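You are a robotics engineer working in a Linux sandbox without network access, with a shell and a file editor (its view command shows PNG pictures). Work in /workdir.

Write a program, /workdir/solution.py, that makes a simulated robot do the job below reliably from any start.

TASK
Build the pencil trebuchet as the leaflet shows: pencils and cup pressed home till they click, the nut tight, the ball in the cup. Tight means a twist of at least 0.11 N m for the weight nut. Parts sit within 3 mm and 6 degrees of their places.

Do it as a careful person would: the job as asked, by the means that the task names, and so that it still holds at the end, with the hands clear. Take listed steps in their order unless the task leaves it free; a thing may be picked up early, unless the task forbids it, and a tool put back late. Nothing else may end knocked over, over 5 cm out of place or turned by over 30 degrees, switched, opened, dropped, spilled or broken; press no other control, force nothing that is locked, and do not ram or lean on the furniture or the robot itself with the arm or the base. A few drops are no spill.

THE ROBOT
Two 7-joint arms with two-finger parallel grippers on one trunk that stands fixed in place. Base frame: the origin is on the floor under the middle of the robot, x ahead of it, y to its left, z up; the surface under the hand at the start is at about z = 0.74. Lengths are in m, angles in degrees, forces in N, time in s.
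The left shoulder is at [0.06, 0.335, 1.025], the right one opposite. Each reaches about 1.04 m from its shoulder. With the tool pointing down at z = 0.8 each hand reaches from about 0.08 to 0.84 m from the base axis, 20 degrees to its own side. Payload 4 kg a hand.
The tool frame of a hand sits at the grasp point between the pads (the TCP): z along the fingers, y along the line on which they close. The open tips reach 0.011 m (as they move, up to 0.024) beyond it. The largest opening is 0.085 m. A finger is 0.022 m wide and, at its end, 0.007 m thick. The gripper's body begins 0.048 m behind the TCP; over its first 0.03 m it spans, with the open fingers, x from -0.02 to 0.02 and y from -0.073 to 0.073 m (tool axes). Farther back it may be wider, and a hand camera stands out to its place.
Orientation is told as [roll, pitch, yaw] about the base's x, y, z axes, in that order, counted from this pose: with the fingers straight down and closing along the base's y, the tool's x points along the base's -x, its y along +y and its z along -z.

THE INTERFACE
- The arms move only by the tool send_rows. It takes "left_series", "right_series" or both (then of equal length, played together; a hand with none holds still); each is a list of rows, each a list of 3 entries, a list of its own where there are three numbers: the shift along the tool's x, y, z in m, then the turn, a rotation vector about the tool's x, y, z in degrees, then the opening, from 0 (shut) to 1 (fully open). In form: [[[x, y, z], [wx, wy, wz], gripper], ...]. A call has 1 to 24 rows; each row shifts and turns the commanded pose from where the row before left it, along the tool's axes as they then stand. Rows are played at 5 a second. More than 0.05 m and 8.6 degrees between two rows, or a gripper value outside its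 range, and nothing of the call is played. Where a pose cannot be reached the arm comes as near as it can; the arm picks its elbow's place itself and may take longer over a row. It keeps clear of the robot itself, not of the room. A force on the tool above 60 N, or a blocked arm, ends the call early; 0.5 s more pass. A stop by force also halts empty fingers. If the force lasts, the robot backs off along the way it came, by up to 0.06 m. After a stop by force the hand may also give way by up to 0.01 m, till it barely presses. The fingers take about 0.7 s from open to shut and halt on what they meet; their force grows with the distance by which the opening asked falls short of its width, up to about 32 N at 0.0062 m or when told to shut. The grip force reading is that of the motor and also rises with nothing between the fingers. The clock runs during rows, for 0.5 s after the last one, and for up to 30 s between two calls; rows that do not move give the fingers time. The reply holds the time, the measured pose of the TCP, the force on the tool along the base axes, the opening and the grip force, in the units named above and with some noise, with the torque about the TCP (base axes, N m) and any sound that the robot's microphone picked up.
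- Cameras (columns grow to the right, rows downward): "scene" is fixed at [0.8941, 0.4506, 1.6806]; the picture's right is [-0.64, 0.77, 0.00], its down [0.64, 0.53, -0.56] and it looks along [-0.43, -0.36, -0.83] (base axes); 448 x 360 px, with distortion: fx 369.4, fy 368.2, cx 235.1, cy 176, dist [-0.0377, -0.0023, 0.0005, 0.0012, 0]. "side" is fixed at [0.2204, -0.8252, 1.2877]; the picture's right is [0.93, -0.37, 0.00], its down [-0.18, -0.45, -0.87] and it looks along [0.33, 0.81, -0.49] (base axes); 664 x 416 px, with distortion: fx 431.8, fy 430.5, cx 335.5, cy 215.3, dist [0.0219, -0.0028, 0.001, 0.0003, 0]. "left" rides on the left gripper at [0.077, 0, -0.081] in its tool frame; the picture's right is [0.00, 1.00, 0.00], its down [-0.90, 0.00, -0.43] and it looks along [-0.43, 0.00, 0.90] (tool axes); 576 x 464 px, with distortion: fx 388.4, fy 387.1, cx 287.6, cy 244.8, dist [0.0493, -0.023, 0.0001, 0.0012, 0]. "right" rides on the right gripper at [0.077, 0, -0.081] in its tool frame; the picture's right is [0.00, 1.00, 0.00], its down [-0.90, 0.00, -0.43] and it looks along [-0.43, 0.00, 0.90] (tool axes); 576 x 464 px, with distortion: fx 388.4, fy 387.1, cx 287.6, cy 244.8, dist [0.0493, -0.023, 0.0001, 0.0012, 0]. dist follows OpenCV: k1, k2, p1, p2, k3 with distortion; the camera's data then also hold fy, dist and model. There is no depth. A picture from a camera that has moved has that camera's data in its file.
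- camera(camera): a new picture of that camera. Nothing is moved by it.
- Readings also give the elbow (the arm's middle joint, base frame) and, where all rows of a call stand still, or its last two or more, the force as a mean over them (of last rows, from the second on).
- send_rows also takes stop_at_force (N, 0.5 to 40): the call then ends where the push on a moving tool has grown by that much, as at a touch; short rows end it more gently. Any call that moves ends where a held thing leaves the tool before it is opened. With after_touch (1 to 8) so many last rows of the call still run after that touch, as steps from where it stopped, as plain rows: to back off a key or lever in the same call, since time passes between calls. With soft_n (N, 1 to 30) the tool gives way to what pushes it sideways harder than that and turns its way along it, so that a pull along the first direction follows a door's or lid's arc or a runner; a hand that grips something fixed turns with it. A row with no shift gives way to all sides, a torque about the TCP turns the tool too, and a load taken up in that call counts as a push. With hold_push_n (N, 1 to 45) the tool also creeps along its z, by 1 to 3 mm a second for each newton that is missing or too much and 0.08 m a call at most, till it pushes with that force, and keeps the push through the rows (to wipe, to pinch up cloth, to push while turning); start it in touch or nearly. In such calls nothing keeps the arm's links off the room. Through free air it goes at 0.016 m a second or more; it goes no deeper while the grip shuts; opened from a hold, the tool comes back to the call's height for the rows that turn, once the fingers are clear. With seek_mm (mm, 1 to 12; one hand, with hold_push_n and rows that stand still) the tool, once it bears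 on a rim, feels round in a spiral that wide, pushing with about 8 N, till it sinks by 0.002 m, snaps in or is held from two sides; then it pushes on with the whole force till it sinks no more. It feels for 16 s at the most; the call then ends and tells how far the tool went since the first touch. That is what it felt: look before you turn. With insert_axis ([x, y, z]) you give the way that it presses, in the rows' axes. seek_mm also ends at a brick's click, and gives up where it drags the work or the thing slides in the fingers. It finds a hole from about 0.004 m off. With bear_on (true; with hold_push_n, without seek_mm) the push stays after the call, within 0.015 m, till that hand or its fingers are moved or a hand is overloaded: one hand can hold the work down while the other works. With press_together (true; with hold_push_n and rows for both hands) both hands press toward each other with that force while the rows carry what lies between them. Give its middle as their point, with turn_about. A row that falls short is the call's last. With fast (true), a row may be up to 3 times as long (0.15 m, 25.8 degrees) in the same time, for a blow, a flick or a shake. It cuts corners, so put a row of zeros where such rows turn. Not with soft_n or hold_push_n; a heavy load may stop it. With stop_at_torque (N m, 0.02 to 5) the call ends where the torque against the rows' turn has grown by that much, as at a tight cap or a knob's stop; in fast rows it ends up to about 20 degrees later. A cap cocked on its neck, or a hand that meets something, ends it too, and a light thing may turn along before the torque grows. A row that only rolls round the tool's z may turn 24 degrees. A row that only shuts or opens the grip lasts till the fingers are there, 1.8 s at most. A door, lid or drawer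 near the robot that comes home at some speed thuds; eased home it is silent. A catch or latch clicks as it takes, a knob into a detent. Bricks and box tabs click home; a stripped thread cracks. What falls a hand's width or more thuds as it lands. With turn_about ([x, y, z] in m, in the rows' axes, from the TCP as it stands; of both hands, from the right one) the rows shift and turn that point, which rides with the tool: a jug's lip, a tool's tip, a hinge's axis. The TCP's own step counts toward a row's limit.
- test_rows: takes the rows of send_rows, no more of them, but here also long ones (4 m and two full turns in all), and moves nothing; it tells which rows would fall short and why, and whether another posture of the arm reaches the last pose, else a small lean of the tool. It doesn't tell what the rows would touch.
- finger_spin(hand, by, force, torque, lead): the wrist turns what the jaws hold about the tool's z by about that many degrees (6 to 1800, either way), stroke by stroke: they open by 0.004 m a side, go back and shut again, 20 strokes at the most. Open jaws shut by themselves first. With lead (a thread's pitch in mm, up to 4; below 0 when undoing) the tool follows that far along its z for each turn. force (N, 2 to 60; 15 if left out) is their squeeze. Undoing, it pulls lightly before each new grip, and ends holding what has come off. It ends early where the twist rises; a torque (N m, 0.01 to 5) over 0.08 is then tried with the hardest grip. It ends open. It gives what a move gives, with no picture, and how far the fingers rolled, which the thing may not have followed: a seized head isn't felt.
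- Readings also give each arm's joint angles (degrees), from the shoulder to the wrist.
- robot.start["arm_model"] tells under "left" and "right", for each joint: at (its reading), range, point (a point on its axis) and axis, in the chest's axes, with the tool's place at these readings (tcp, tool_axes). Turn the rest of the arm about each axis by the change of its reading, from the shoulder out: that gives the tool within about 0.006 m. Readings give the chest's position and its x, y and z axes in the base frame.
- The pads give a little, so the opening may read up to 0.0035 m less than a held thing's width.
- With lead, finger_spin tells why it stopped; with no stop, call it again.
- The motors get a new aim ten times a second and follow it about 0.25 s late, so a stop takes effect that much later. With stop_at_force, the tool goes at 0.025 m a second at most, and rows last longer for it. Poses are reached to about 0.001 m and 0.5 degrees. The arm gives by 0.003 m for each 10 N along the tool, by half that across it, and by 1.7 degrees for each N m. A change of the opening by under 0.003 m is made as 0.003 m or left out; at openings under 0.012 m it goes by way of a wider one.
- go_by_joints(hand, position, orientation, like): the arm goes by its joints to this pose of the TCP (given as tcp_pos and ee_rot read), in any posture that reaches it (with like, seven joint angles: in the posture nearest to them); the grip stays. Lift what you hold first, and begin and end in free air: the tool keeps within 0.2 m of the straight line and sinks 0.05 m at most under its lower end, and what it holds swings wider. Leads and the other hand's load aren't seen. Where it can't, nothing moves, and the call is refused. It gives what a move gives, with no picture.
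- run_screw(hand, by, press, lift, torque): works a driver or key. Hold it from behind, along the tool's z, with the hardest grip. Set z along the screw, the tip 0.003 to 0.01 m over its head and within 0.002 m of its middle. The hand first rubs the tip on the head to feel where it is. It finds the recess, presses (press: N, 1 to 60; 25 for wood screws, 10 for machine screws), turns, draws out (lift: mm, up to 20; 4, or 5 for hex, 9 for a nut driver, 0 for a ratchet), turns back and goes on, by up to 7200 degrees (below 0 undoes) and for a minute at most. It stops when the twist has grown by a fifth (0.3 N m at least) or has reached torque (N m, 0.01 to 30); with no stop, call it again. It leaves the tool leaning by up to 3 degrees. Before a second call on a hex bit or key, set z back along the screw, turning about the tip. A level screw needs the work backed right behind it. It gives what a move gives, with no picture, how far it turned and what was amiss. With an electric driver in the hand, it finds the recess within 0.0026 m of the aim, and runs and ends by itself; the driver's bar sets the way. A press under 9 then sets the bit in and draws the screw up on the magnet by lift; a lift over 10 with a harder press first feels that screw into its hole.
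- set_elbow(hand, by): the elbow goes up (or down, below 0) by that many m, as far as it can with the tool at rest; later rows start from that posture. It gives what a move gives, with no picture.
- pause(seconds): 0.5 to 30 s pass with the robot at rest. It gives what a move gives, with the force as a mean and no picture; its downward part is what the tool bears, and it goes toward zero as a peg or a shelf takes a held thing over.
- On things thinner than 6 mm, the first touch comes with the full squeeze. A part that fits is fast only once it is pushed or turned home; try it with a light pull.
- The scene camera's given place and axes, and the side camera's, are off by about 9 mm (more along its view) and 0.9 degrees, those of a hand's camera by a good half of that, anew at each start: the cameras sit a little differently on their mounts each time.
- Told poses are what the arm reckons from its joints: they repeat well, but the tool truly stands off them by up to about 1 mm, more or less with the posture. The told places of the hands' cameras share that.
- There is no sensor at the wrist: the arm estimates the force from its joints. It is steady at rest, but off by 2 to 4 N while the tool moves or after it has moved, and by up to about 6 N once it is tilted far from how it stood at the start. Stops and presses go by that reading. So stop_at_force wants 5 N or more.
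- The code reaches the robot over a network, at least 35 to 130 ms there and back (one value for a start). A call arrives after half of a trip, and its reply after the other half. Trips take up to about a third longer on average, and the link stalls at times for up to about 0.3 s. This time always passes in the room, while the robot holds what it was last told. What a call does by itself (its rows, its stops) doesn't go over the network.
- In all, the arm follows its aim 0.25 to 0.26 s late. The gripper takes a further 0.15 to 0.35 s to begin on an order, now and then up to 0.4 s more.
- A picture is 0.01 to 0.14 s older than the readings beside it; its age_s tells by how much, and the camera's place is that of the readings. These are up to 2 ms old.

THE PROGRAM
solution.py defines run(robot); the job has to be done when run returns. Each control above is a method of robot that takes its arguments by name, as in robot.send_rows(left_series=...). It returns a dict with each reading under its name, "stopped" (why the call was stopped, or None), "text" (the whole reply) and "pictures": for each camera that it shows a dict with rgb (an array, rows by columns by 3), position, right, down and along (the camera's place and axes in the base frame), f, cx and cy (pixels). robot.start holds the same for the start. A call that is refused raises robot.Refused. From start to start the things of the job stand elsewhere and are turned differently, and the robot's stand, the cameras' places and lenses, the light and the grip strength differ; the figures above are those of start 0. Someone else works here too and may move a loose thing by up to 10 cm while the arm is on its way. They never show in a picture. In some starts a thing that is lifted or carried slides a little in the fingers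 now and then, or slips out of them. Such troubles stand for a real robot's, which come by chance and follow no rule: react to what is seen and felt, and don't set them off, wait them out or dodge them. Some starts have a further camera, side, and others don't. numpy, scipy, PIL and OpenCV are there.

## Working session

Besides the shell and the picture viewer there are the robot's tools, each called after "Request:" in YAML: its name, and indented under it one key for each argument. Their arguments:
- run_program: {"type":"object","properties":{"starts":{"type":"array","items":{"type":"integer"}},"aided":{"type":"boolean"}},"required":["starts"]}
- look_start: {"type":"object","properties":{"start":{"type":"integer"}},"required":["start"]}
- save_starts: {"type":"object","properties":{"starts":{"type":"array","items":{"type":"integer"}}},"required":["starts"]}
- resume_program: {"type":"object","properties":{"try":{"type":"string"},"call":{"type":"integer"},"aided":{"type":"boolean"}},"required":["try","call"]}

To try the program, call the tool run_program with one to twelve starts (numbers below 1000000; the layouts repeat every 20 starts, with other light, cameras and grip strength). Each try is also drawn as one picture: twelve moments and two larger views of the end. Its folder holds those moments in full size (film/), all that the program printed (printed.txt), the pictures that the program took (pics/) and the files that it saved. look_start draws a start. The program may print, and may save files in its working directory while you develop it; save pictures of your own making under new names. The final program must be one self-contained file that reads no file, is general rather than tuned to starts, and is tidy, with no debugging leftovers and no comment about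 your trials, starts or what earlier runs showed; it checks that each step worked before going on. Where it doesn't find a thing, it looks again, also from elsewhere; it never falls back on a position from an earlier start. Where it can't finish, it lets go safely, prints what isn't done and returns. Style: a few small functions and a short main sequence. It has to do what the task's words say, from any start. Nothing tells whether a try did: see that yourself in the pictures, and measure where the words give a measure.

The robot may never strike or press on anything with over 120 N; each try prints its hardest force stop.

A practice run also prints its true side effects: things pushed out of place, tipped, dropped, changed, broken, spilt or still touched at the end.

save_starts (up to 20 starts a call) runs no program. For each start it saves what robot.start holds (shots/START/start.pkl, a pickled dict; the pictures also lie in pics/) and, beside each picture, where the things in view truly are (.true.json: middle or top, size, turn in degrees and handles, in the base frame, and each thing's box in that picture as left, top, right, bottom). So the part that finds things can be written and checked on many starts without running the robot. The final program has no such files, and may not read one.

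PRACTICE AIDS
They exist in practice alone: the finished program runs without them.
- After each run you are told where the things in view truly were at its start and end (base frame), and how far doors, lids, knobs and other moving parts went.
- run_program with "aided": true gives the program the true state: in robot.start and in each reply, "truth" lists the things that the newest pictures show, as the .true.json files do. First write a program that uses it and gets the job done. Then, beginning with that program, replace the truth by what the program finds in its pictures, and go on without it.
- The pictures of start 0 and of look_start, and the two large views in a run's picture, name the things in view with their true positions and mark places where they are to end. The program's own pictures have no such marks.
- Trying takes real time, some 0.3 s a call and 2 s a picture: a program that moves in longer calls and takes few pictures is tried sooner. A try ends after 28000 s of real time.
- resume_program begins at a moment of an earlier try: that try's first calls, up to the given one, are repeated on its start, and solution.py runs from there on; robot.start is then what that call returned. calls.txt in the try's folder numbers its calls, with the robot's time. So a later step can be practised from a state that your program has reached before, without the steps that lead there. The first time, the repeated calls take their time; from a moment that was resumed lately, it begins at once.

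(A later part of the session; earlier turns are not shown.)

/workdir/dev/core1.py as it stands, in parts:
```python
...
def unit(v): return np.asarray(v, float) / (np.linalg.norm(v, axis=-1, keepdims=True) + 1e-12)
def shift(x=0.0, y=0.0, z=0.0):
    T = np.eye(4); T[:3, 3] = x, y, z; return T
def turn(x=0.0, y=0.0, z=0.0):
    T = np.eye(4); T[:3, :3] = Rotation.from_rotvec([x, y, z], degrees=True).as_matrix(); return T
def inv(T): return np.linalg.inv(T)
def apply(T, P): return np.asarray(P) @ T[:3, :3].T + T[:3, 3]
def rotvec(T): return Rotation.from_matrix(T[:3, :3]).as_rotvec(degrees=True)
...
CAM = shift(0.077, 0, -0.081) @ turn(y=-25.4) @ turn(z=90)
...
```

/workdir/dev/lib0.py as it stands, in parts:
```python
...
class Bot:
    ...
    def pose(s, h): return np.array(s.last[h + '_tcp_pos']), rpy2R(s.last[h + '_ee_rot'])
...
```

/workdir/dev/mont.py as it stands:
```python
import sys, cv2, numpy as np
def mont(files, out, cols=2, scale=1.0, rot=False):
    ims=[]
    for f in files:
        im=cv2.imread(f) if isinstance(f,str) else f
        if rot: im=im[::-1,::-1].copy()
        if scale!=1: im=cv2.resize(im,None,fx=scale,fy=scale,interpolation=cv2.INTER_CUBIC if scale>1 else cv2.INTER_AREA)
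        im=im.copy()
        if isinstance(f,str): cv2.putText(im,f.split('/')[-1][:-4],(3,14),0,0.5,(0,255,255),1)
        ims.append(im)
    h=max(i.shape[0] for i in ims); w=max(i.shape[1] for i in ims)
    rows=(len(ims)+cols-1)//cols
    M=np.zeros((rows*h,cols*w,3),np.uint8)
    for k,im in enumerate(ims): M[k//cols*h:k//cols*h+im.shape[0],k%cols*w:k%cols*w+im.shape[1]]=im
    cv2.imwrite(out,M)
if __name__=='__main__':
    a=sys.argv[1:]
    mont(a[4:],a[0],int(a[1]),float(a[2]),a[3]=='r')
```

Request:
run_program:
  starts: [0,1,5]
  aided: true

```text
start 0: the program crashed; ended at 7 s after 4 calls; force stops 0; side effects: none; picture: runs/007_start0/film.png
truly, at the start (base frame, m): trebuchet base middle [0.521, 0.041, 0.751], turned -89.0 degrees; pencil grip middle [0.389, 0.226, 0.766], turned -56.0 degrees; pencil grip middle [0.34, 0.142, 0.757], turned 161.0 degrees; pencil grip middle [0.316, 0.202, 0.757], turned 176.0 degrees; pencil grip middle [0.48, 0.437, 0.757], turned 170.0 degrees; cross brace middle [0.488, 0.328, 0.762], turned 0.0 degrees; bearing block middle [0.652, 0.129, 0.759], turned 4.0 degrees; cross brace middle [0.433, 0.328, 0.762], turned 0.0 degrees; bearing block middle [0.398, -0.06, 0.759], turned 68.0 degrees; red prop middle [0.61, -0.323, 0.835], turned -90.0 degrees; throwing arm middle [0.496, -0.193, 0.79], turned 0.0 degrees; steel weight middle [0.403, -0.407, 0.744], turned 69.0 degrees; steel weight middle [0.615, -0.155, 0.753], turned 89.0 degrees; steel weight middle [0.329, -0.051, 0.744], turned -77.0 degrees; cork ball middle [0.41, 0.063, 0.751], turned 79.0 degrees; green pencil middle [0.615, 0.376, 0.838], turned -90.0 degrees
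truly, at the end (base frame, m): trebuchet base middle [0.521, 0.041, 0.751], turned -89.0 degrees; pencil grip middle [0.389, 0.226, 0.766], turned -56.0 degrees; pencil grip middle [0.34, 0.142, 0.757], turned 161.0 degrees; pencil grip middle [0.316, 0.202, 0.757], turned 176.0 degrees; pencil grip middle [0.48, 0.437, 0.757], turned 170.0 degrees; cross brace middle [0.488, 0.328, 0.762], turned 0.0 degrees; bearing block middle [0.652, 0.129, 0.759], turned 4.0 degrees; cross brace middle [0.433, 0.328, 0.762], turned 0.0 degrees; bearing block middle [0.398, -0.06, 0.759], turned 68.0 degrees; red prop middle [0.61, -0.323, 0.835], turned -90.0 degrees; throwing arm middle [0.496, -0.193, 0.79], turned 0.0 degrees; steel weight middle [0.403, -0.407, 0.744], turned 69.0 degrees; steel weight middle [0.615, -0.155, 0.753], turned 89.0 degrees; steel weight middle [0.329, -0.051, 0.744], turned -77.0 degrees; cork ball middle [0.41, 0.063, 0.751], turned 79.0 degrees; green pencil middle [0.615, 0.376, 0.838], turned -90.0 degrees
Traceback (most recent call last):
  File "solution.py", line 78, in run
    h.shot(f'cal_{h.name}_{k:02d}')
    ~~~~~~^^^^^^^^^^^^^^^^^^^^^^^^^
  File "solution.py", line 60, in shot
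    r = s.read(s.robot.camera(camera=s.name)); pic = dict(r['pictures'][s.name])
  File "solution.py", line 22, in read
    roll, pitch, yaw = r[s.name + '_ee_rot']
                       ~^^^^^^^^^^^^^^^^^^^^
KeyError: 'left_ee_rot'

start 1: the program crashed; ended at 8 s after 4 calls; force stops 0; side effects: none; picture: runs/007_start1/film.png
truly, at the start (base frame, m): trebuchet base middle [0.493, -0.014, 0.751], turned -90.0 degrees; pencil grip middle [0.609, 0.286, 0.748], turned 91.0 degrees; pencil grip middle [0.598, 0.114, 0.757], turned 41.0 degrees; pencil grip middle [0.525, 0.22, 0.766], turned -115.0 degrees; pencil grip middle [0.308, -0.055, 0.757], turned -62.0 degrees; cross brace middle [0.425, 0.302, 0.762], turned 1.0 degrees; bearing block middle [0.37, 0.069, 0.759], turned -39.0 degrees; cross brace middle [0.37, 0.301, 0.762], turned 1.0 degrees; bearing block middle [0.329, 0.396, 0.766], turned 73.0 degrees; red prop middle [0.56, -0.373, 0.835], turned -90.0 degrees; throwing arm middle [0.446, -0.243, 0.79], turned 0.0 degrees; steel weight middle [0.412, -0.207, 0.753], turned -123.0 degrees; steel weight middle [0.337, -0.468, 0.744], turned 100.0 degrees; steel weight middle [0.582, -0.468, 0.744], turned -12.0 degrees; cork ball middle [0.368, -0.143, 0.751], turned 58.0 degrees; green pencil middle [0.551, 0.351, 0.838], turned -89.0 degrees
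truly, at the end (base frame, m): trebuchet base middle [0.493, -0.014, 0.751], turned -90.0 degrees; pencil grip middle [0.609, 0.286, 0.748], turned 91.0 degrees; pencil grip middle [0.598, 0.114, 0.757], turned 41.0 degrees; pencil grip middle [0.525, 0.22, 0.766], turned -115.0 degrees; pencil grip middle [0.308, -0.055, 0.757], turned -62.0 degrees; cross brace middle [0.425, 0.302, 0.762], turned 1.0 degrees; bearing block middle [0.37, 0.069, 0.759], turned -39.0 degrees; cross brace middle [0.37, 0.301, 0.762], turned 1.0 degrees; bearing block middle [0.329, 0.396, 0.766], turned 73.0 degrees; red prop middle [0.56, -0.373, 0.835], turned -90.0 degrees; throwing arm middle [0.446, -0.243, 0.79], turned 0.0 degrees; steel weight middle [0.412, -0.207, 0.753], turned -123.0 degrees; steel weight middle [0.337, -0.468, 0.744], turned 100.0 degrees; steel weight middle [0.582, -0.468, 0.744], turned -12.0 degrees; cork ball middle [0.368, -0.143, 0.751], turned 58.0 degrees; green pencil middle [0.551, 0.351, 0.838], turned -89.0 degrees
Traceback (most recent call last):
  File "solution.py", line 78, in run
    h.shot(f'cal_{h.name}_{k:02d}')
    ~~~~~~^^^^^^^^^^^^^^^^^^^^^^^^^
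  File "solution.py", line 60, in shot
    r = s.read(s.robot.camera(camera=s.name)); pic = dict(r['pictures'][s.name])
  File "solution.py", line 22, in read
    roll, pitch, yaw = r[s.name + '_ee_rot']
                       ~^^^^^^^^^^^^^^^^^^^^
KeyError: 'left_ee_rot'

start 5: the program crashed; ended at 7 s after 4 calls; force stops 0; side effects: none; picture: runs/007_start5/film.png
truly, at the start (base frame, m): trebuchet base middle [0.419, 0.064, 0.751], turned -92.0 degrees; pencil grip middle [0.59, 0.306, 0.757], turned 148.0 degrees; pencil grip middle [0.495, 0.219, 0.757], turned 152.0 degrees; pencil grip middle [0.262, 0.179, 0.757], turned -9.0 degrees; pencil grip middle [0.556, 0.031, 0.757], turned -131.0 degrees; cross brace middle [0.388, 0.378, 0.762], turned 0.0 degrees; bearing block middle [0.292, 0.107, 0.759], turned -106.0 degrees; cross brace middle [0.333, 0.378, 0.762], turned 0.0 degrees; bearing block middle [0.281, -0.042, 0.759], turned 8.0 degrees; red prop middle [0.51, -0.273, 0.835], turned -90.0 degrees; throwing arm middle [0.396, -0.143, 0.79], turned 0.0 degrees; steel weight middle [0.309, -0.104, 0.753], turned -13.0 degrees; steel weight middle [0.662, -0.226, 0.744], turned 93.0 degrees; steel weight middle [0.488, -0.221, 0.753], turned -31.0 degrees; cork ball middle [0.403, -0.403, 0.751], turned -169.0 degrees; green pencil middle [0.515, 0.426, 0.838], turned -90.0 degrees
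truly, at the end (base frame, m): trebuchet base middle [0.419, 0.064, 0.751], turned -92.0 degrees; pencil grip middle [0.59, 0.306, 0.757], turned 148.0 degrees; pencil grip middle [0.495, 0.219, 0.757], turned 152.0 degrees; pencil grip middle [0.262, 0.179, 0.757], turned -9.0 degrees; pencil grip middle [0.556, 0.031, 0.757], turned -131.0 degrees; cross brace middle [0.388, 0.378, 0.762], turned 0.0 degrees; bearing block middle [0.292, 0.107, 0.759], turned -106.0 degrees; cross brace middle [0.333, 0.378, 0.762], turned 0.0 degrees; bearing block middle [0.281, -0.042, 0.759], turned 8.0 degrees; red prop middle [0.51, -0.273, 0.835], turned -90.0 degrees; throwing arm middle [0.396, -0.143, 0.79], turned 0.0 degrees; steel weight middle [0.309, -0.104, 0.753], turned -13.0 degrees; steel weight middle [0.662, -0.226, 0.744], turned 93.0 degrees; steel weight middle [0.488, -0.221, 0.753], turned -31.0 degrees; cork ball middle [0.403, -0.403, 0.751], turned -169.0 degrees; green pencil middle [0.515, 0.426, 0.838], turned -90.0 degrees
Traceback (most recent call last):
  File "solution.py", line 78, in run
    h.shot(f'cal_{h.name}_{k:02d}')
    ~~~~~~^^^^^^^^^^^^^^^^^^^^^^^^^
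  File "solution.py", line 60, in shot
    r = s.read(s.robot.camera(camera=s.name)); pic = dict(r['pictures'][s.name])
  File "solution.py", line 22, in read
    roll, pitch, yaw = r[s.name + '_ee_rot']
                       ~^^^^^^^^^^^^^^^^^^^^
KeyError: 'left_ee_rot'
```

```bash
cd /workdir; sed -i "s/r = s.read(s.robot.camera(camera=s.name)); pic/r = s.robot.camera(camera=s.name); pic/" solution.py dev/core1.py; rm -rf runs/007*
```

```text
(no output)
```

Request:
run_program:
  starts: [0,5]
  aided: true

```text
start 0: the program ran to its end; ended at 120 s after 103 calls; force stops 0; side effects: none; picture: runs/008_start0/film.png
truly, at the start (base frame, m): trebuchet base middle [0.521, 0.041, 0.751], turned -89.0 degrees; pencil grip middle [0.389, 0.226, 0.766], turned -56.0 degrees; pencil grip middle [0.34, 0.142, 0.757], turned 161.0 degrees; pencil grip middle [0.316, 0.202, 0.757], turned 176.0 degrees; pencil grip middle [0.48, 0.437, 0.757], turned 170.0 degrees; cross brace middle [0.488, 0.328, 0.762], turned 0.0 degrees; bearing block middle [0.652, 0.129, 0.759], turned 4.0 degrees; cross brace middle [0.433, 0.328, 0.762], turned 0.0 degrees; bearing block middle [0.398, -0.06, 0.759], turned 68.0 degrees; red prop middle [0.61, -0.323, 0.835], turned -90.0 degrees; throwing arm middle [0.496, -0.193, 0.79], turned 0.0 degrees; steel weight middle [0.403, -0.407, 0.744], turned 69.0 degrees; steel weight middle [0.615, -0.155, 0.753], turned 89.0 degrees; steel weight middle [0.329, -0.051, 0.744], turned -77.0 degrees; cork ball middle [0.41, 0.063, 0.751], turned 79.0 degrees; green pencil middle [0.615, 0.376, 0.838], turned -90.0 degrees
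truly, at the end (base frame, m): trebuchet base middle [0.521, 0.041, 0.751], turned -89.0 degrees; pencil grip middle [0.389, 0.226, 0.766], turned -56.0 degrees; pencil grip middle [0.34, 0.142, 0.757], turned 161.0 degrees; pencil grip middle [0.316, 0.202, 0.757], turned 176.0 degrees; pencil grip middle [0.48, 0.437, 0.757], turned 170.0 degrees; cross brace middle [0.488, 0.328, 0.762], turned 0.0 degrees; bearing block middle [0.652, 0.129, 0.759], turned 4.0 degrees; cross brace middle [0.433, 0.328, 0.762], turned 0.0 degrees; bearing block middle [0.398, -0.06, 0.759], turned 68.0 degrees; red prop middle [0.61, -0.323, 0.835], turned -90.0 degrees; throwing arm middle [0.496, -0.193, 0.79], turned 0.0 degrees; steel weight middle [0.403, -0.407, 0.744], turned 69.0 degrees; steel weight middle [0.615, -0.155, 0.753], turned 89.0 degrees; steel weight middle [0.329, -0.051, 0.744], turned -77.0 degrees; cork ball middle [0.41, 0.063, 0.751], turned 79.0 degrees; green pencil middle [0.615, 0.376, 0.838], turned -90.0 degrees
left 0 [   0.57   58.3  -149.54] [21.5, 44.4, -23.2, 79.4, 18.7, 60.0, 136.0]
left 1 [   0.57   67.57 -147.12] [21.1, 34.5, -26.4, 80.3, 15.7, 69.0, 135.0]
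left 2 [  0.58  59.27 -89.1 ] [29.8, 43.4, -8.7, 77.9, 6.8, 59.3, 85.0]
left 3 [  0.58  60.25 -29.55] [37.2, 43.7, 5.7, 76.3, -4.7, 60.3, 33.7]
left 4 [ 0.41 11.   -0.  ] [37.5, 29.4, 5.7, 115.0, -16.9, 11.2, 17.0]
left 5 [ 0.7  96.52 -0.  ] [37.0, 62.3, 11.5, 37.3, -9.1, 96.2, 4.3]
left 6 [  0.51  46.2  -42.87] [11.3, 37.7, -8.1, 93.3, -26.9, 44.6, 38.2]
left 7 [ 0.51 46.2  42.87] [70.9, 39.3, 31.5, 95.5, 5.7, 39.6, -19.7]
left 8 [ 0.58 60.25 29.55] [44.6, 44.4, 20.9, 77.1, -16.5, 61.4, -16.7]
left 9 [ 0.58 59.27 89.1 ] [52.2, 46.2, 36.2, 79.2, -28.3, 63.7, -67.7]
left 10 [  0.57  58.3  149.54] [59.7, 49.3, 50.4, 81.8, -39.4, 67.2, -119.6]
0.06 0.0604 0.0
0.04 0.0405 0.0
0.02 0.0203 0.0
0.008 0.0087 0.0
0.0 0.0 25.5
right 0 [  0.59  61.5  149.56] [17.7, 51.5, -40.9, 73.4, 33.9, 66.9, 127.0]
right 1 [  0.59  70.12 147.25] [16.9, 42.0, -44.5, 74.7, 29.2, 74.6, 126.2]
right 2 [ 0.6  62.55 89.14] [24.8, 49.0, -26.8, 71.3, 22.3, 64.8, 74.7]
right 3 [ 0.61 63.62 29.57] [31.5, 47.8, -12.4, 69.6, 10.1, 63.7, 23.5]
right 4 [ 0.43 13.49  0.  ] [34.6, 31.8, -3.2, 110.2, 5.2, 13.2, -4.0]
right 5 [  0.72 105.48   0.  ] [36.8, 68.5, -2.9, 23.4, 2.8, 102.9, -0.2]
right 6 [  0.53  48.12 -40.16] [59.5, 39.3, 9.5, 89.8, 24.6, 44.9, -34.2]
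right 7 [ 0.53 48.12 40.16] [3.5, 43.4, -29.2, 88.2, -5.0, 42.7, 20.0]
right 8 [  0.61  63.62 -29.57] [35.2, 46.7, -3.2, 70.5, 2.5, 62.5, -30.7]
right 9 [  0.6   62.55 -89.14] [42.3, 45.9, 11.8, 72.6, -9.7, 62.3, -81.7]
right 10 [   0.59   61.5  -149.56] [50.8, 46.4, 26.9, 75.0, -21.4, 63.5, -133.8]
0.06 0.0604 0.0
0.04 0.0405 0.1
0.02 0.0203 0.1
0.008 0.0087 0.0
0.0 0.0 25.6

start 5: the program ran to its end; ended at 116 s after 103 calls; force stops 0; side effects: none; picture: runs/008_start5/film.png
truly, at the start (base frame, m): trebuchet base middle [0.419, 0.064, 0.751], turned -92.0 degrees; pencil grip middle [0.59, 0.306, 0.757], turned 148.0 degrees; pencil grip middle [0.495, 0.219, 0.757], turned 152.0 degrees; pencil grip middle [0.262, 0.179, 0.757], turned -9.0 degrees; pencil grip middle [0.556, 0.031, 0.757], turned -131.0 degrees; cross brace middle [0.388, 0.378, 0.762], turned 0.0 degrees; bearing block middle [0.292, 0.107, 0.759], turned -106.0 degrees; cross brace middle [0.333, 0.378, 0.762], turned 0.0 degrees; bearing block middle [0.281, -0.042, 0.759], turned 8.0 degrees; red prop middle [0.51, -0.273, 0.835], turned -90.0 degrees; throwing arm middle [0.396, -0.143, 0.79], turned 0.0 degrees; steel weight middle [0.309, -0.104, 0.753], turned -13.0 degrees; steel weight middle [0.662, -0.226, 0.744], turned 93.0 degrees; steel weight middle [0.488, -0.221, 0.753], turned -31.0 degrees; cork ball middle [0.403, -0.403, 0.751], turned -169.0 degrees; green pencil middle [0.515, 0.426, 0.838], turned -90.0 degrees
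truly, at the end (base frame, m): trebuchet base middle [0.419, 0.064, 0.751], turned -92.0 degrees; pencil grip middle [0.59, 0.306, 0.757], turned 148.0 degrees; pencil grip middle [0.495, 0.219, 0.757], turned 152.0 degrees; pencil grip middle [0.262, 0.179, 0.757], turned -9.0 degrees; pencil grip middle [0.556, 0.031, 0.757], turned -131.0 degrees; cross brace middle [0.388, 0.378, 0.762], turned 0.0 degrees; bearing block middle [0.292, 0.107, 0.759], turned -106.0 degrees; cross brace middle [0.333, 0.378, 0.762], turned 0.0 degrees; bearing block middle [0.281, -0.042, 0.759], turned 8.0 degrees; red prop middle [0.51, -0.273, 0.835], turned -90.0 degrees; throwing arm middle [0.396, -0.143, 0.79], turned 0.0 degrees; steel weight middle [0.309, -0.104, 0.753], turned -13.0 degrees; steel weight middle [0.662, -0.226, 0.744], turned 93.0 degrees; steel weight middle [0.488, -0.221, 0.753], turned -31.0 degrees; cork ball middle [0.403, -0.403, 0.751], turned -169.0 degrees; green pencil middle [0.515, 0.426, 0.838], turned -90.0 degrees
left 0 [   0.48   47.77 -149.45] [20.3, 34.8, -28.0, 100.3, 20.4, 49.9, 131.7]
left 1 [   0.48   59.86 -146.46] [19.2, 23.3, -31.3, 99.7, 13.5, 60.8, 134.0]
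left 2 [  0.48  48.53 -88.91] [30.6, 33.3, -13.4, 99.1, 9.9, 48.8, 80.7]
left 3 [  0.49  49.29 -29.46] [41.3, 33.0, 3.6, 98.1, -2.7, 48.8, 32.6]
left 4 [ 0.32  2.03 -0.  ] [37.2, 21.3, -0.8, 131.9, -16.1, 1.9, 17.3]
left 5 [ 0.61 78.42  0.  ] [42.9, 46.9, 8.8, 70.3, -5.8, 78.3, 4.8]
left 6 [  0.42  40.46 -54.11] [5.1, 29.6, -16.3, 111.5, -27.8, 36.1, 44.8]
left 7 [ 0.42 40.46 54.11] [82.8, 30.3, 32.3, 113.2, 14.1, 32.7, -30.2]
left 8 [ 0.49 49.29 29.46] [50.2, 33.7, 18.5, 98.3, -13.1, 50.1, -16.9]
left 9 [ 0.48 48.53 88.91] [60.6, 35.3, 35.4, 100.5, -25.0, 52.2, -65.5]
left 10 [  0.48  47.77 149.45] [70.1, 38.9, 50.5, 102.3, -35.8, 56.2, -116.0]
0.06 0.0605 0.0
0.04 0.0405 0.0
0.02 0.0205 0.0
0.008 0.0088 0.0
0.0 0.0 35.5
right 0 [  0.53  54.06 149.51] [16.5, 51.1, -56.3, 87.2, 45.0, 66.4, 115.0]
right 1 [  0.53  64.31 146.9 ] [14.2, 41.4, -62.1, 87.5, 37.4, 74.0, 115.6]
right 2 [ 0.54 54.94 89.04] [23.5, 46.2, -42.1, 85.5, 33.5, 61.5, 63.5]
right 3 [ 0.55 55.82 29.52] [31.3, 42.6, -26.4, 84.4, 21.0, 57.8, 13.6]
right 4 [0.37 7.54 0.  ] [40.2, 26.6, -7.3, 121.5, 23.2, 7.5, -21.7]
right 5 [ 0.67 88.31  0.  ] [44.0, 55.4, -5.7, 52.2, 4.4, 87.5, -2.1]
right 6 [  0.48  43.76 -46.92] [73.3, 33.5, 12.7, 102.0, 26.2, 39.6, -38.7]
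right 7 [ 0.48 43.76 46.92] [7.0, 37.9, -31.0, 100.1, -8.1, 37.7, 24.3]
right 8 [  0.55  55.82 -29.52] [44.2, 39.5, -2.4, 85.0, 2.1, 55.5, -31.0]
right 9 [  0.54  54.94 -89.04] [52.8, 38.7, 13.0, 87.4, -10.1, 54.8, -80.1]
right 10 [   0.53   54.06 -149.51] [62.9, 39.7, 28.8, 89.5, -21.9, 56.4, -130.8]
0.06 0.0605 0.1
0.04 0.0405 0.0
0.02 0.0205 0.1
0.008 0.0085 0.1
0.0 0.0 35.1
```

```bash
cd /workdir; R=runs/008_start0; python3 dev/mont.py pics/m1.png 3 1 n $R/cal_right_0{0,3,5}.png $R/fing_right_{40,20,00}.png; python3 - <<'EOF'
import sys,glob; sys.path.insert(0,'/workdir/dev')
from core1 import *
for f in sorted(glob.glob('/workdir/runs/008_start0/cal_*.pkl')):
    p=pickle.load(open(f,'rb')); C=np.eye(4); C[:3]=np.c_[p['right'],p['down'],p['along'],p['position']]
    X=inv(p['pose'])@C; D=inv(CAM)@X; print(f[-16:],(X[:3,3]*1000).round(2),rotvec(D).round(2))
EOF
```

```text
/cal_left_00.pkl [ 76.83  -0.74 -81.8 ] [-0.1   0.04  0.03]
/cal_left_01.pkl [ 76.74  -0.64 -81.9 ] [-0.06  0.03  0.04]
/cal_left_02.pkl [ 77.41  -0.56 -82.07] [-0.18  0.    0.09]
/cal_left_03.pkl [ 77.32   0.28 -81.83] [-0.12 -0.04  0.06]
/cal_left_04.pkl [ 77.73   0.55 -81.48] [-0.13 -0.05 -0.  ]
/cal_left_05.pkl [ 76.97   0.64 -82.09] [-0.16 -0.1  -0.05]
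/cal_left_06.pkl [ 77.46   0.66 -81.11] [-0.16 -0.09  0.01]
/cal_left_07.pkl [ 77.42   0.43 -81.92] [-0.09 -0.11  0.06]
/cal_left_08.pkl [ 77.26   0.92 -81.77] [-0.13 -0.09 -0.03]
/cal_left_09.pkl [ 76.37   0.53 -81.67] [-0.03 -0.02  0.01]
/cal_left_10.pkl [ 76.18  -0.44 -82.  ] [0.02 0.04 0.08]
cal_right_00.pkl [ 76.87  -0.88 -80.94] [-0.14  0.02  0.1 ]
cal_right_01.pkl [ 77.    -1.07 -80.74] [-0.12  0.01  0.11]
cal_right_02.pkl [ 75.62  -0.73 -80.83] [-0.05  0.03  0.02]
cal_right_03.pkl [ 75.79   0.58 -80.8 ] [-0.04  0.01  0.  ]
cal_right_04.pkl [ 76.08   1.1  -81.  ] [-0.05 -0.08 -0.01]
cal_right_05.pkl [ 76.27   0.95 -80.86] [ 0.01 -0.11 -0.04]
cal_right_06.pkl [ 76.54   0.95 -80.47] [-0.09 -0.07  0.07]
cal_right_07.pkl [ 76.31   1.19 -81.47] [-0.01 -0.02 -0.  ]
cal_right_08.pkl [ 77.1    1.29 -80.84] [-0.05 -0.1   0.03]
cal_right_09.pkl [ 78.12   0.45 -80.84] [-0.16 -0.05  0.02]
cal_right_10.pkl [ 77.82  -0.79 -81.  ] [-0.14  0.03  0.07]
```

View /workdir/pics/m1.png

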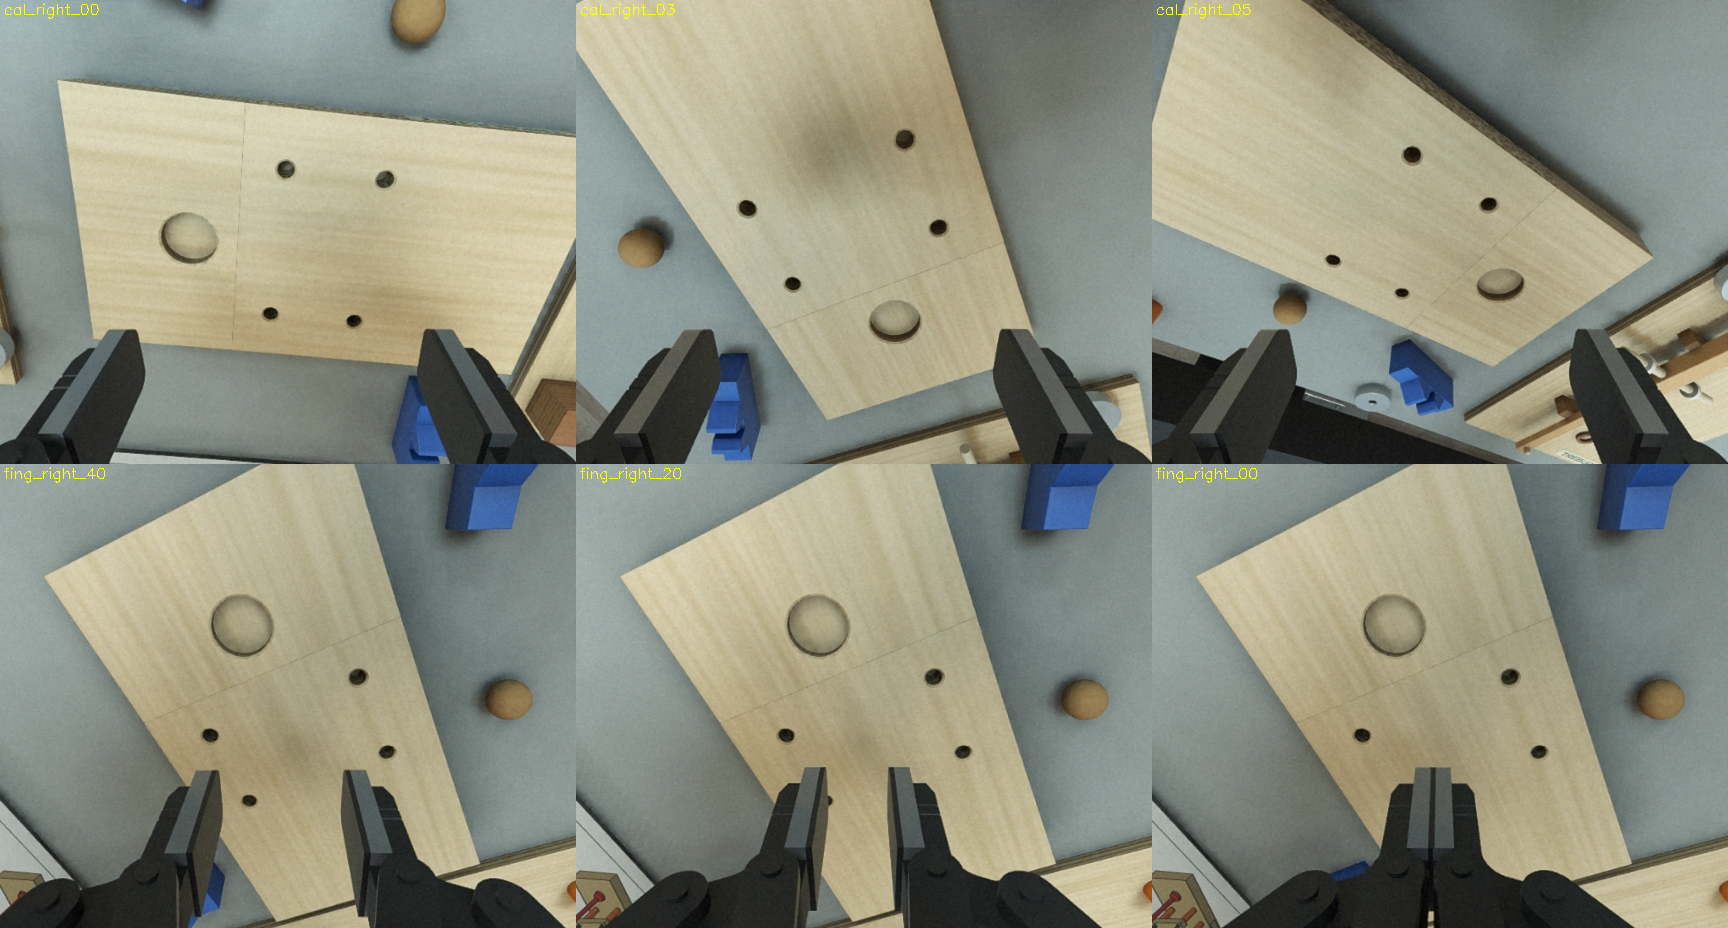

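```bash
cd /workdir; cat > dev/vis1.py <<'EOF'
import numpy as np, cv2, pickle, glob, json
from core1 import *
from scipy.optimize import least_squares
MM = 0.001
def nudge(v): return shift(*v[:3]) @ turn(*v[3:])
def circle(r, n=24):
    a = np.arange(n) * 2 * np.pi / n
    return r * (1 + 3.3 / n ** 2) * np.c_[np.cos(a), np.sin(a)]
class Solid:
    """Convex body: an outline (mm, anticlockwise), scaled at a row of heights."""
    def __init__(s, outline, profile, T=np.eye(4), spacing=2.0):
        outline = np.array(outline, float)
        V = np.array([apply(T, np.c_[outline * k, np.full(len(outline), z)] * MM) for k, z in profile])
        W = np.roll(V, -1, 1)
        side = unit(np.cross(W[:-1] - V[:-1], V[1:] - V[:-1]))
        cap = np.broadcast_to(T[:3, 2], side[:1].shape)
        N = np.concatenate([-cap, side, cap])
        planes = np.dstack([N, -np.sum(N * np.concatenate([V[:1], V]), 2)])
        s.planes = np.vstack([planes[0, :1], planes[1:-1].reshape(-1, 4), planes[-1, :1]])
        s.corners = V.reshape(-1, 3)
        flat = lambda *a: np.concatenate([x.reshape(-1, 3) for x in a])
        a, b, n1, n2 = flat(V, V[:-1]), flat(W, V[1:]), flat(N[:-1], np.roll(side, 1, 1)), flat(N[1:], side)
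        count = np.ceil(np.linalg.norm(b - a, axis=1) / MM / spacing * 0.97).astype(int)
        i = np.repeat(np.arange(len(a)), count)
        t = np.concatenate([(np.arange(c) + 0.5) / c for c in count])[:, None]
        s.edges = np.stack([a[i] + t * (b - a)[i], unit(b - a)[i], n1[i], n2[i]], 1)
def rod(r, z0, z1, T=np.eye(4)): return Solid(circle(r), [(1, z0), (1, z1)], T)
def lathe(profile, T=np.eye(4)): return Solid(circle(1), profile, T)
def box(x0, x1, y0, y1, z0, z1, T=np.eye(4)): return Solid([(x0, y0), (x1, y0), (x1, y1), (x0, y1)], [(1, z0), (1, z1)], T)
def at(x=0, y=0, z=0): return shift(x * MM, y * MM, z * MM)
def rim(r, T, n=24):
    c = np.c_[circle(1, n) / (1 + 3.3 / n ** 2), np.zeros(n)]
    z = np.tile(T[:3, 2], (n, 1))
    return np.stack([apply(T, c * r * MM), np.cross(z, c @ T[:3, :3].T), z, -z * 0], 1)
class Shape:
    def __init__(s, solids, rims=()):
        s.solids = solids
        keep = []
        for a in solids:
            e = a.edges
            for b in solids:
                if b is not a: e = e[(e[:, 0] @ b.planes[:, :3].T + b.planes[:, 3]).max(1) > 1e-5]
            keep.append(e)
        s.edges = np.concatenate(keep + list(rims))
        s.is_rim = ~s.edges[:, 3].any(1)
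    def blocks(s, P, eye, grow=-0.00015):
        hit = np.zeros(len(P), bool)
        for b in s.solids:
            d0 = P @ b.planes[:, :3].T + b.planes[:, 3] - grow
            d1 = b.planes[:, :3] @ eye + b.planes[:, 3] - grow
            t = d0 / (d0 - d1 + 1e-15)
            hit |= ~((d0 > 0) & (d1 > 0)).any(1) & (np.where(d0 > 0, t, 0).max(1) < np.where(d1 > 0, t, 1).min(1))
        return hit
    def contour(s, eye):
        P, _, n1, n2 = s.edges.transpose(1, 0, 2)
        f1, f2 = np.sum(n1 * (eye - P), 1) > 0, np.sum(n2 * (eye - P), 1) > 0
        i = np.flatnonzero((f1 != f2) | (f1 & (np.sum(n1 * n2, 1) < 0.88)))
        lifted = P[i] + unit(eye - P[i]) * 0.003 * s.is_rim[i, None]
        return i[~s.blocks(lifted, eye)]
class View:
    def __init__(s, pic, T):
        s.rgb, s.T = pic['rgb'], T
        s.f, s.c, s.dist = np.array([pic['f'], pic.get('fy', pic['f'])]), np.array([pic['cx'], pic['cy']]), np.array(pic.get('dist', np.zeros(5)), float)
        im = cv2.GaussianBlur(s.rgb.astype(np.float32), (0, 0), 0.8)
        s.gx, s.gy = cv2.Sobel(im, -1, 1, 0, scale=1 / 8), cv2.Sobel(im, -1, 0, 1, scale=1 / 8)
        s.covers = []
    def pixels(s, Q):
        x, y = np.clip(Q[..., :2] / np.maximum(Q[..., 2:], 1e-3), -1.3, 1.3).T
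        k1, k2, p1, p2, k3 = s.dist
        r = x * x + y * y; k = 1 + r * (k1 + r * (k2 + r * k3))
        return np.array([x * k + 2 * p1 * x * y + p2 * (r + 2 * x * x), y * k + 2 * p2 * x * y + p1 * (r + 2 * y * y)]).T * s.f + s.c
    def project(s, P): return s.pixels(apply(inv(s.T), P))
    def rays(s, uv):
        K = np.array([[s.f[0], 0, s.c[0]], [0, s.f[1], s.c[1]], [0, 0, 1]])
        xy = cv2.undistortPoints(np.array(uv, float).reshape(-1, 1, 2), K, s.dist).reshape(-1, 2)
        return np.c_[xy, np.ones(len(xy))] @ s.T[:3, :3].T
    def on_level(s, uv, z):
        d = s.rays(uv); return s.T[:3, 3] + d * ((z - s.T[2, 3]) / d[:, 2])[:, None]
    def inside(s, uv, m=3): return ((uv > m) & (uv < np.array(s.rgb.shape[1::-1]) - 1 - m)).all(-1)
    def outline(s, shape, X):
        i = shape.contour(inv(X)[:3, 3]); E = shape.edges[i]
        Q = apply(X, E[:, 0]); uv = s.pixels(Q); ok = s.inside(uv) & (Q[:, 2] > 0.02)
        for cover, Y, grow in s.covers: ok &= ~cover.blocks(apply(inv(Y), Q), inv(Y)[:3, 3], grow)
        d = s.pixels(apply(X, E[:, 0] + 1e-4 * E[:, 1])) - uv
        return i[ok], uv[ok], (unit(d)[:, ::-1] * [1, -1])[ok]
    def slope(s, uv, n):
        x, y = uv.astype(np.float32).transpose(2, 0, 1).copy()
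        gx, gy = (cv2.remap(g, x, y, cv2.INTER_CUBIC) for g in (s.gx, s.gy))
        return np.linalg.norm(gx * n[:, None, :1] + gy * n[:, None, 1:], axis=2)
    def match(s, shape, X, reach):
        i, uv, n = s.outline(shape, X)
        if not len(i): return i, uv, n, np.zeros(0)
        k = np.arange(-reach - 1, reach + 1.1, 0.5)
        g = s.slope(uv[:, None] + k[:, None] * n[:, None], n)
        peak = (g[:, 1:-1] >= g[:, :-2]) & (g[:, 1:-1] > g[:, 2:])
        j = np.argmax(peak * np.sqrt(g[:, 1:-1]) * np.exp(-0.5 * (k[1:-1] / reach) ** 2), 1) + 1
        r = np.arange(len(j)); a, b, c = g[r, j - 1], g[r, j], g[r, j + 1]
        off = k[j] + 0.25 * np.clip((a - c) / (a - 2 * b + c - 1e-9), -1, 1)
        return i, uv + off[:, None] * n, n, np.clip((b - 2) / 8, 0, 1) * peak[r, j - 1]
def fit(model, sigma, reaches=(6, 4, 3, 2, 2), x0=None):
    """model(x) -> [(view, shape, pose in camera)]"""
    sigma = np.array(sigma, float); x = np.zeros(len(sigma)) if x0 is None else np.array(x0) / sigma
    for reach in reaches:
        M = [v.match(sh, X, reach) for v, sh, X in model(x * sigma)]
        w0 = np.concatenate([m[3] for m in M])
        def res(x): return np.concatenate([np.sum((v.pixels(apply(X, sh.edges[i, 0])) - uv) * n, 1) for (v, sh, X), (i, uv, n, _) in zip(model(x * sigma), M)])
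        r = res(x); J = np.stack([(res(x + 1e-4 * e) - r) / 1e-4 for e in np.eye(len(x))], 1)
        dx = np.zeros(len(x))
        for _ in range(6):
            w = w0 / (1 + ((r + J @ dx) / (0.3 * reach)) ** 2) * 0.25
            dx = -np.linalg.solve(J.T * w @ J + np.eye(len(x)), J.T * w @ r + x)
        x += dx
    r = r + J @ dx
    return x * sigma, np.mean(w0 * np.exp(-r ** 2)), (r, w0, np.sqrt(np.diag(np.linalg.inv(J.T * w @ J + np.eye(len(x))))) * sigma)
def told(pic):
    C = np.eye(4); C[:3] = np.c_[pic['right'], pic['down'], pic['along'], pic['position']]
    u, _, vt = np.linalg.svd(C[:3, :3]); C[:3, :3] = u @ vt
    return C
def load(f):
    p = pickle.load(open(f, 'rb')); p['rgb'] = cv2.imread(f[:-4] + '.png')[..., ::-1]
    v = View(p, told(p)); v.told = v.T.copy(); v.pose = p.get('pose'); v.width = p.get('width'); v.name = f; return v
def draw(items, scale=2, crop=None):
    v = items[0][0]
    im = cv2.resize(v.rgb[..., ::-1], None, fx=scale, fy=scale, interpolation=cv2.INTER_CUBIC); al = []
    for v, sh, X in items:
        i, uv, n = v.outline(sh, X); al.append(uv)
        for p in (uv + 0.5) * scale - 0.5: cv2.circle(im, tuple(np.round(p * 16).astype(int)), 12, (255, 0, 255), -1, cv2.LINE_AA, 4)
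    if crop:
        al = np.concatenate(al); c = ((al.min(0) + al.max(0)) / 2 * scale).astype(int) if len(al) else np.array([0, 0])
        im = cv2.copyMakeBorder(im, crop, crop, crop, crop, 0)[c[1] + crop // 2:c[1] + crop // 2 + crop, c[0] + crop // 2:c[0] + crop // 2 + crop]
    return im
def dark_spots(v, lo=15, hi=700):
    g = cv2.GaussianBlur(v.rgb.astype(np.float32).sum(2), (0, 0), 0.8)
    bg = cv2.morphologyEx(g, cv2.MORPH_CLOSE, np.ones((31, 31), np.uint8))
    n, lab, st, cen = cv2.connectedComponentsWithStats((g < 0.6 * bg).astype(np.uint8))
    return cen[[k for k in range(1, n) if lo < st[k, 4] < hi and st[k, 4] > 0.6 * st[k, 2] * st[k, 3] and 0.5 < st[k, 2] / st[k, 3] < 2]]
EOF
cat > dev/t_cal.py <<'EOF'
import sys; from vis1 import *
for run,(bx,by,byaw) in (('008_start0',(0.521,0.041,-89)),('008_start5',(0.419,0.064,-92))):
  for hand in ('left','right'):
    V=[load(f) for f in sorted(glob.glob(f'/workdir/runs/{run}/cal_{hand}_*.pkl'))]
    B=shift(bx,by,0.762)@turn(z=byaw)
    def holes(a,b,c): return np.array([[c+i*a,j*b,0] for i in(-1,1) for j in(-1,1)])
    obs=[]
    for v in V:
        s=dark_spots(v); P=v.on_level(s,0.762)
        for k,h in enumerate(apply(B,holes(.024,.044,0.005))):
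            d=np.linalg.norm(P-h,axis=1)
            if d.min()<0.02: obs.append((v,k,s[d.argmin()]))
    for src in ('told','tcp'):
        def res(x):
            H=apply(B@nudge([x[6],x[7],x[8],0,0,x[9]]),holes(.024+x[10],.044+x[11],0))
            return np.concatenate([v.pixels(apply(inv((v.told if src=='told' else v.pose@CAM)@nudge(x[:6])),H[k:k+1]))[0]-uv for v,k,uv in obs])
        o=least_squares(res,np.zeros(12),loss='soft_l1',x_scale=[.001]*3+[.1]*3+[.001]*3+[.1,.001,.001])
        x=o.x; print(run,hand,src,len(obs),'rms',np.sqrt(np.mean(o.fun**2)).round(2),'cam',(x[:3]*1000).round(2),x[3:6].round(2),'base',(x[6:9]*1000).round(2),x[9].round(2),'a,b',(24+x[10]*1000).round(2),(44+x[11]*1000).round(2))
EOF
cd dev; python3 t_cal.py
```

```text
008_start0 left told 44 rms 0.21 cam [3.11 0.22 3.42] [ 0.13 -0.17  0.12] base [ 0.29  0.36 -0.26] -0.01 a,b 23.98 41.97
008_start0 left tcp 44 rms 0.21 cam [3.12 0.12 4.53] [-0.01 -0.2   0.1 ] base [-0.08  0.26 -1.23] 0.03 a,b 23.87 41.77
008_start0 right told 44 rms 0.33 cam [ 3.44 -3.05 -4.35] [-0.06 -0.35  0.31] base [ 0.88 -0.58 -1.65] -0.01 a,b 24.09 42.2
008_start0 right tcp 44 rms 0.26 cam [ 3.3  -2.3  -4.23] [-0.03 -0.33  0.43] base [-0.02 -0.86 -1.16] -0.07 a,b 24.04 42.1
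008_start5 left told 44 rms 0.26 cam [ 3.33 -0.56 -1.87] [-0.53  0.38 -0.63] base [-0.8   0.69 -0.81] 0.45 a,b 24.1 42.18
008_start5 left tcp 44 rms 0.27 cam [ 3.2  -0.03 -0.5 ] [-0.59  0.37 -0.6 ] base [ 0.12  0.12 -1.15] 0.44 a,b 23.88 41.82
008_start5 right told 44 rms 0.27 cam [ 4.3   0.61 12.64] [-0.26  0.31 -0.3 ] base [-1.03  1.5  -1.79] 0.15 a,b 23.87 41.79
008_start5 right tcp 44 rms 0.25 cam [ 4.53  0.86 12.09] [-0.3   0.22 -0.32] base [ 0.13  0.55 -1.48] 0.2 a,b 23.93 41.91
```

```bash
cd /workdir; cat >> dev/vis1.py <<'EOF'
HOLES = np.array([[5 + i * 24, j * 42, 0] for i in (-1, 1) for j in (-1, 1)]) * MM
def base_shape(r=4.0, d=-1.0, sx=75, sr=15):
    return Shape([box(-125, 125, -70, 70, -22, 0)], [rim(r, shift(*h) @ at(z=d)) for h in HOLES])
def calibrate(V, B):
    obs = []
    for v in V:
        s = dark_spots(v); v.T = v.pose @ CAM; P = v.on_level(s, 0.762)
        for k, h in enumerate(apply(B, HOLES)):
            d = np.linalg.norm(P - h, axis=1)
            if d.min() < 0.02: obs.append((v, k, s[d.argmin()]))
    def res(x):
        H = apply(B @ nudge([x[6], x[7], x[8], 0, 0, x[9]]), HOLES - [0, 0, 0.001])
        return np.concatenate([v.pixels(apply(inv(v.pose @ CAM @ nudge(x[:6])), H[k:k + 1]))[0] - uv for v, k, uv in obs])
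    x = least_squares(res, np.zeros(10), loss='soft_l1', x_scale=[.001] * 3 + [.1] * 3 + [.001] * 3 + [.1]).x
    return CAM @ nudge(x[:6]), B @ nudge([x[6], x[7], x[8], 0, 0, x[9]]), x
EOF
cat > dev/t_fing.py <<'EOF'
from vis1 import *
from mont import mont
ims=[]
for run,(bx,by,byaw) in (('008_start0',(0.521,0.041,-89)),('008_start5',(0.419,0.064,-92))):
  for hand in ('left','right'):
    V=[load(f) for f in sorted(glob.glob(f'/workdir/runs/{run}/cal_{hand}_*.pkl'))]
    C,B,x=calibrate(V,shift(bx,by,0.762)@turn(z=byaw))
    print(run,hand,(x[[0,1,2,6,7,8]]*1000).round(2),x[[3,4,5,9]].round(2))
    base=base_shape()
    y,q,(r,w,sd)=fit(lambda y:[(v,base,inv(v.pose@C@nudge(y[:6]))@B@nudge([y[6],y[7],y[8],0,0,y[9]])) for v in V],[.005]*3+[.5]*3+[.005]*3+[1],(3,2,2))
    print('  edge',(y[[0,1,2,6,7,8]]*1000).round(2),y[[3,4,5,9]].round(2),q,(sd[[0,1,2,6,7,8]]*1000).round(2))
    C=C@nudge(y[:6])
    pad=Shape([box(-11,11,0,7.5,-37.5,0)])
    for v in [V[0]]+[load(f) for f in sorted(glob.glob(f'/workdir/runs/{run}/fing_{hand}_*.pkl'))[::-1]]:
        w=v.width*1000; tip=11+np.sqrt(57.15**2-(37-(85-w)/2)**2)-43.55
        m=lambda x:[(v,pad,inv(C)@shift(x[0],x[3],x[2])@turn(z=a)@at(0,w/2,tip)@shift(0,x[1],0)) for a in (0,180)]
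        x,q,_=fit(m,[.002]*4)
        print('   ',round(w,1),round(tip,1),(x*1000).round(2),round(q,2))
        if hand=='right' and run[-1]=='0' and int(w) in (85,20): ims.append(draw(m(x),2)[500:])
mont(ims,'/workdir/pics/m1.png',1)
EOF
cd dev; python3 t_fing.py
```

```text
008_start0 left [ 3.09  0.13  3.43 -5.19  0.25 -0.24] [-0.01 -0.18  0.08  0.05]
  edge [-0.07  0.15 -0.14 -0.07 -0.01 -0.17] [ 0.04  0.02 -0.1   0.09] 0.6705258056892757 [0.24 0.16 0.13 0.05 0.07 0.13]
    85.1 11.0 [-2.65  1.26  2.16 -0.02] 0.48
    60.4 19.0 [-0.72  0.28  0.63  0.04] 0.59
    40.5 22.7 [-3.87  0.85  2.75 -0.05] 0.53
    20.3 24.4 [-3.44  0.41  1.42 -0.01] 0.5
    8.7 24.6 [-3.31  0.24  1.33 -0.06] 0.51
    0.0 24.3 [-0.48  0.03  0.17  0.54] 0.33
008_start0 right [ 3.32 -2.29 -3.75 -4.98 -0.84 -0.16] [-0.03 -0.34  0.45 -0.1 ]
  edge [-0.38 -0.17 -0.35 -0.13 -0.06 -0.03] [-0.04  0.12 -0.16  0.18] 0.6629573684384636 [0.27 0.17 0.13 0.06 0.07 0.13]
    85.1 11.0 [-2.81  1.26  1.84 -0.08] 0.47
    60.4 19.0 [-0.74  0.23  0.24  0.06] 0.55
    40.5 22.7 [-3.71  0.7   2.21 -0.03] 0.52
    20.3 24.4 [-3.37  0.35  1.04 -0.01] 0.54
    8.7 24.6 [-2.97  0.08  0.25 -0.02] 0.53
    0.0 24.3 [-0.45 -0.61 -0.22  0.1 ] 0.34
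008_start5 left [ 3.19 -0.02 -1.44 -4.97  0.07 -0.15] [-0.58  0.38 -0.61  0.45]
  edge [-0.1   0.11 -0.58 -0.1   0.02  0.07] [ 0.01  0.02  0.04 -0.06] 0.6449416349953742 [0.27 0.17 0.13 0.06 0.08 0.13]
    85.3 10.9 [-2.76  1.32  2.44  0.1 ] 0.49
    60.5 19.0 [-0.69  0.21  0.84 -0.01] 0.53
    40.5 22.7 [-2.85  0.56  2.32 -0.05] 0.51
    20.5 24.4 [-2.8   0.14  1.12 -0.07] 0.51
    8.8 24.6 [-2.31  0.02  0.32 -0.12] 0.51
    0.0 24.3 [-0.03  0.02  0.1   0.48] 0.36
008_start5 right [ 4.52  0.87 11.62 -4.92  0.53 -0.48] [-0.3   0.22 -0.31  0.19]
  edge [-0.18 -0.49 -0.04 -0.05  0.08 -0.28] [-0.12  0.06  0.1  -0.1 ] 0.6487313938798678 [0.25 0.16 0.12 0.05 0.07 0.13]
    85.3 10.9 [-2.42  0.98  2.53 -0.1 ] 0.43
    60.5 19.0 [-1.09  0.27  1.43 -0.03] 0.5
    40.5 22.7 [-3.23  0.63  2.56 -0.15] 0.5
    20.5 24.4 [-3.44  0.22  1.97 -0.12] 0.53
    8.5 24.6 [-2.82  0.17  1.01 -0.14] 0.5
    0.0 24.3 [-0.1   0.01  0.28  0.78] 0.29
```

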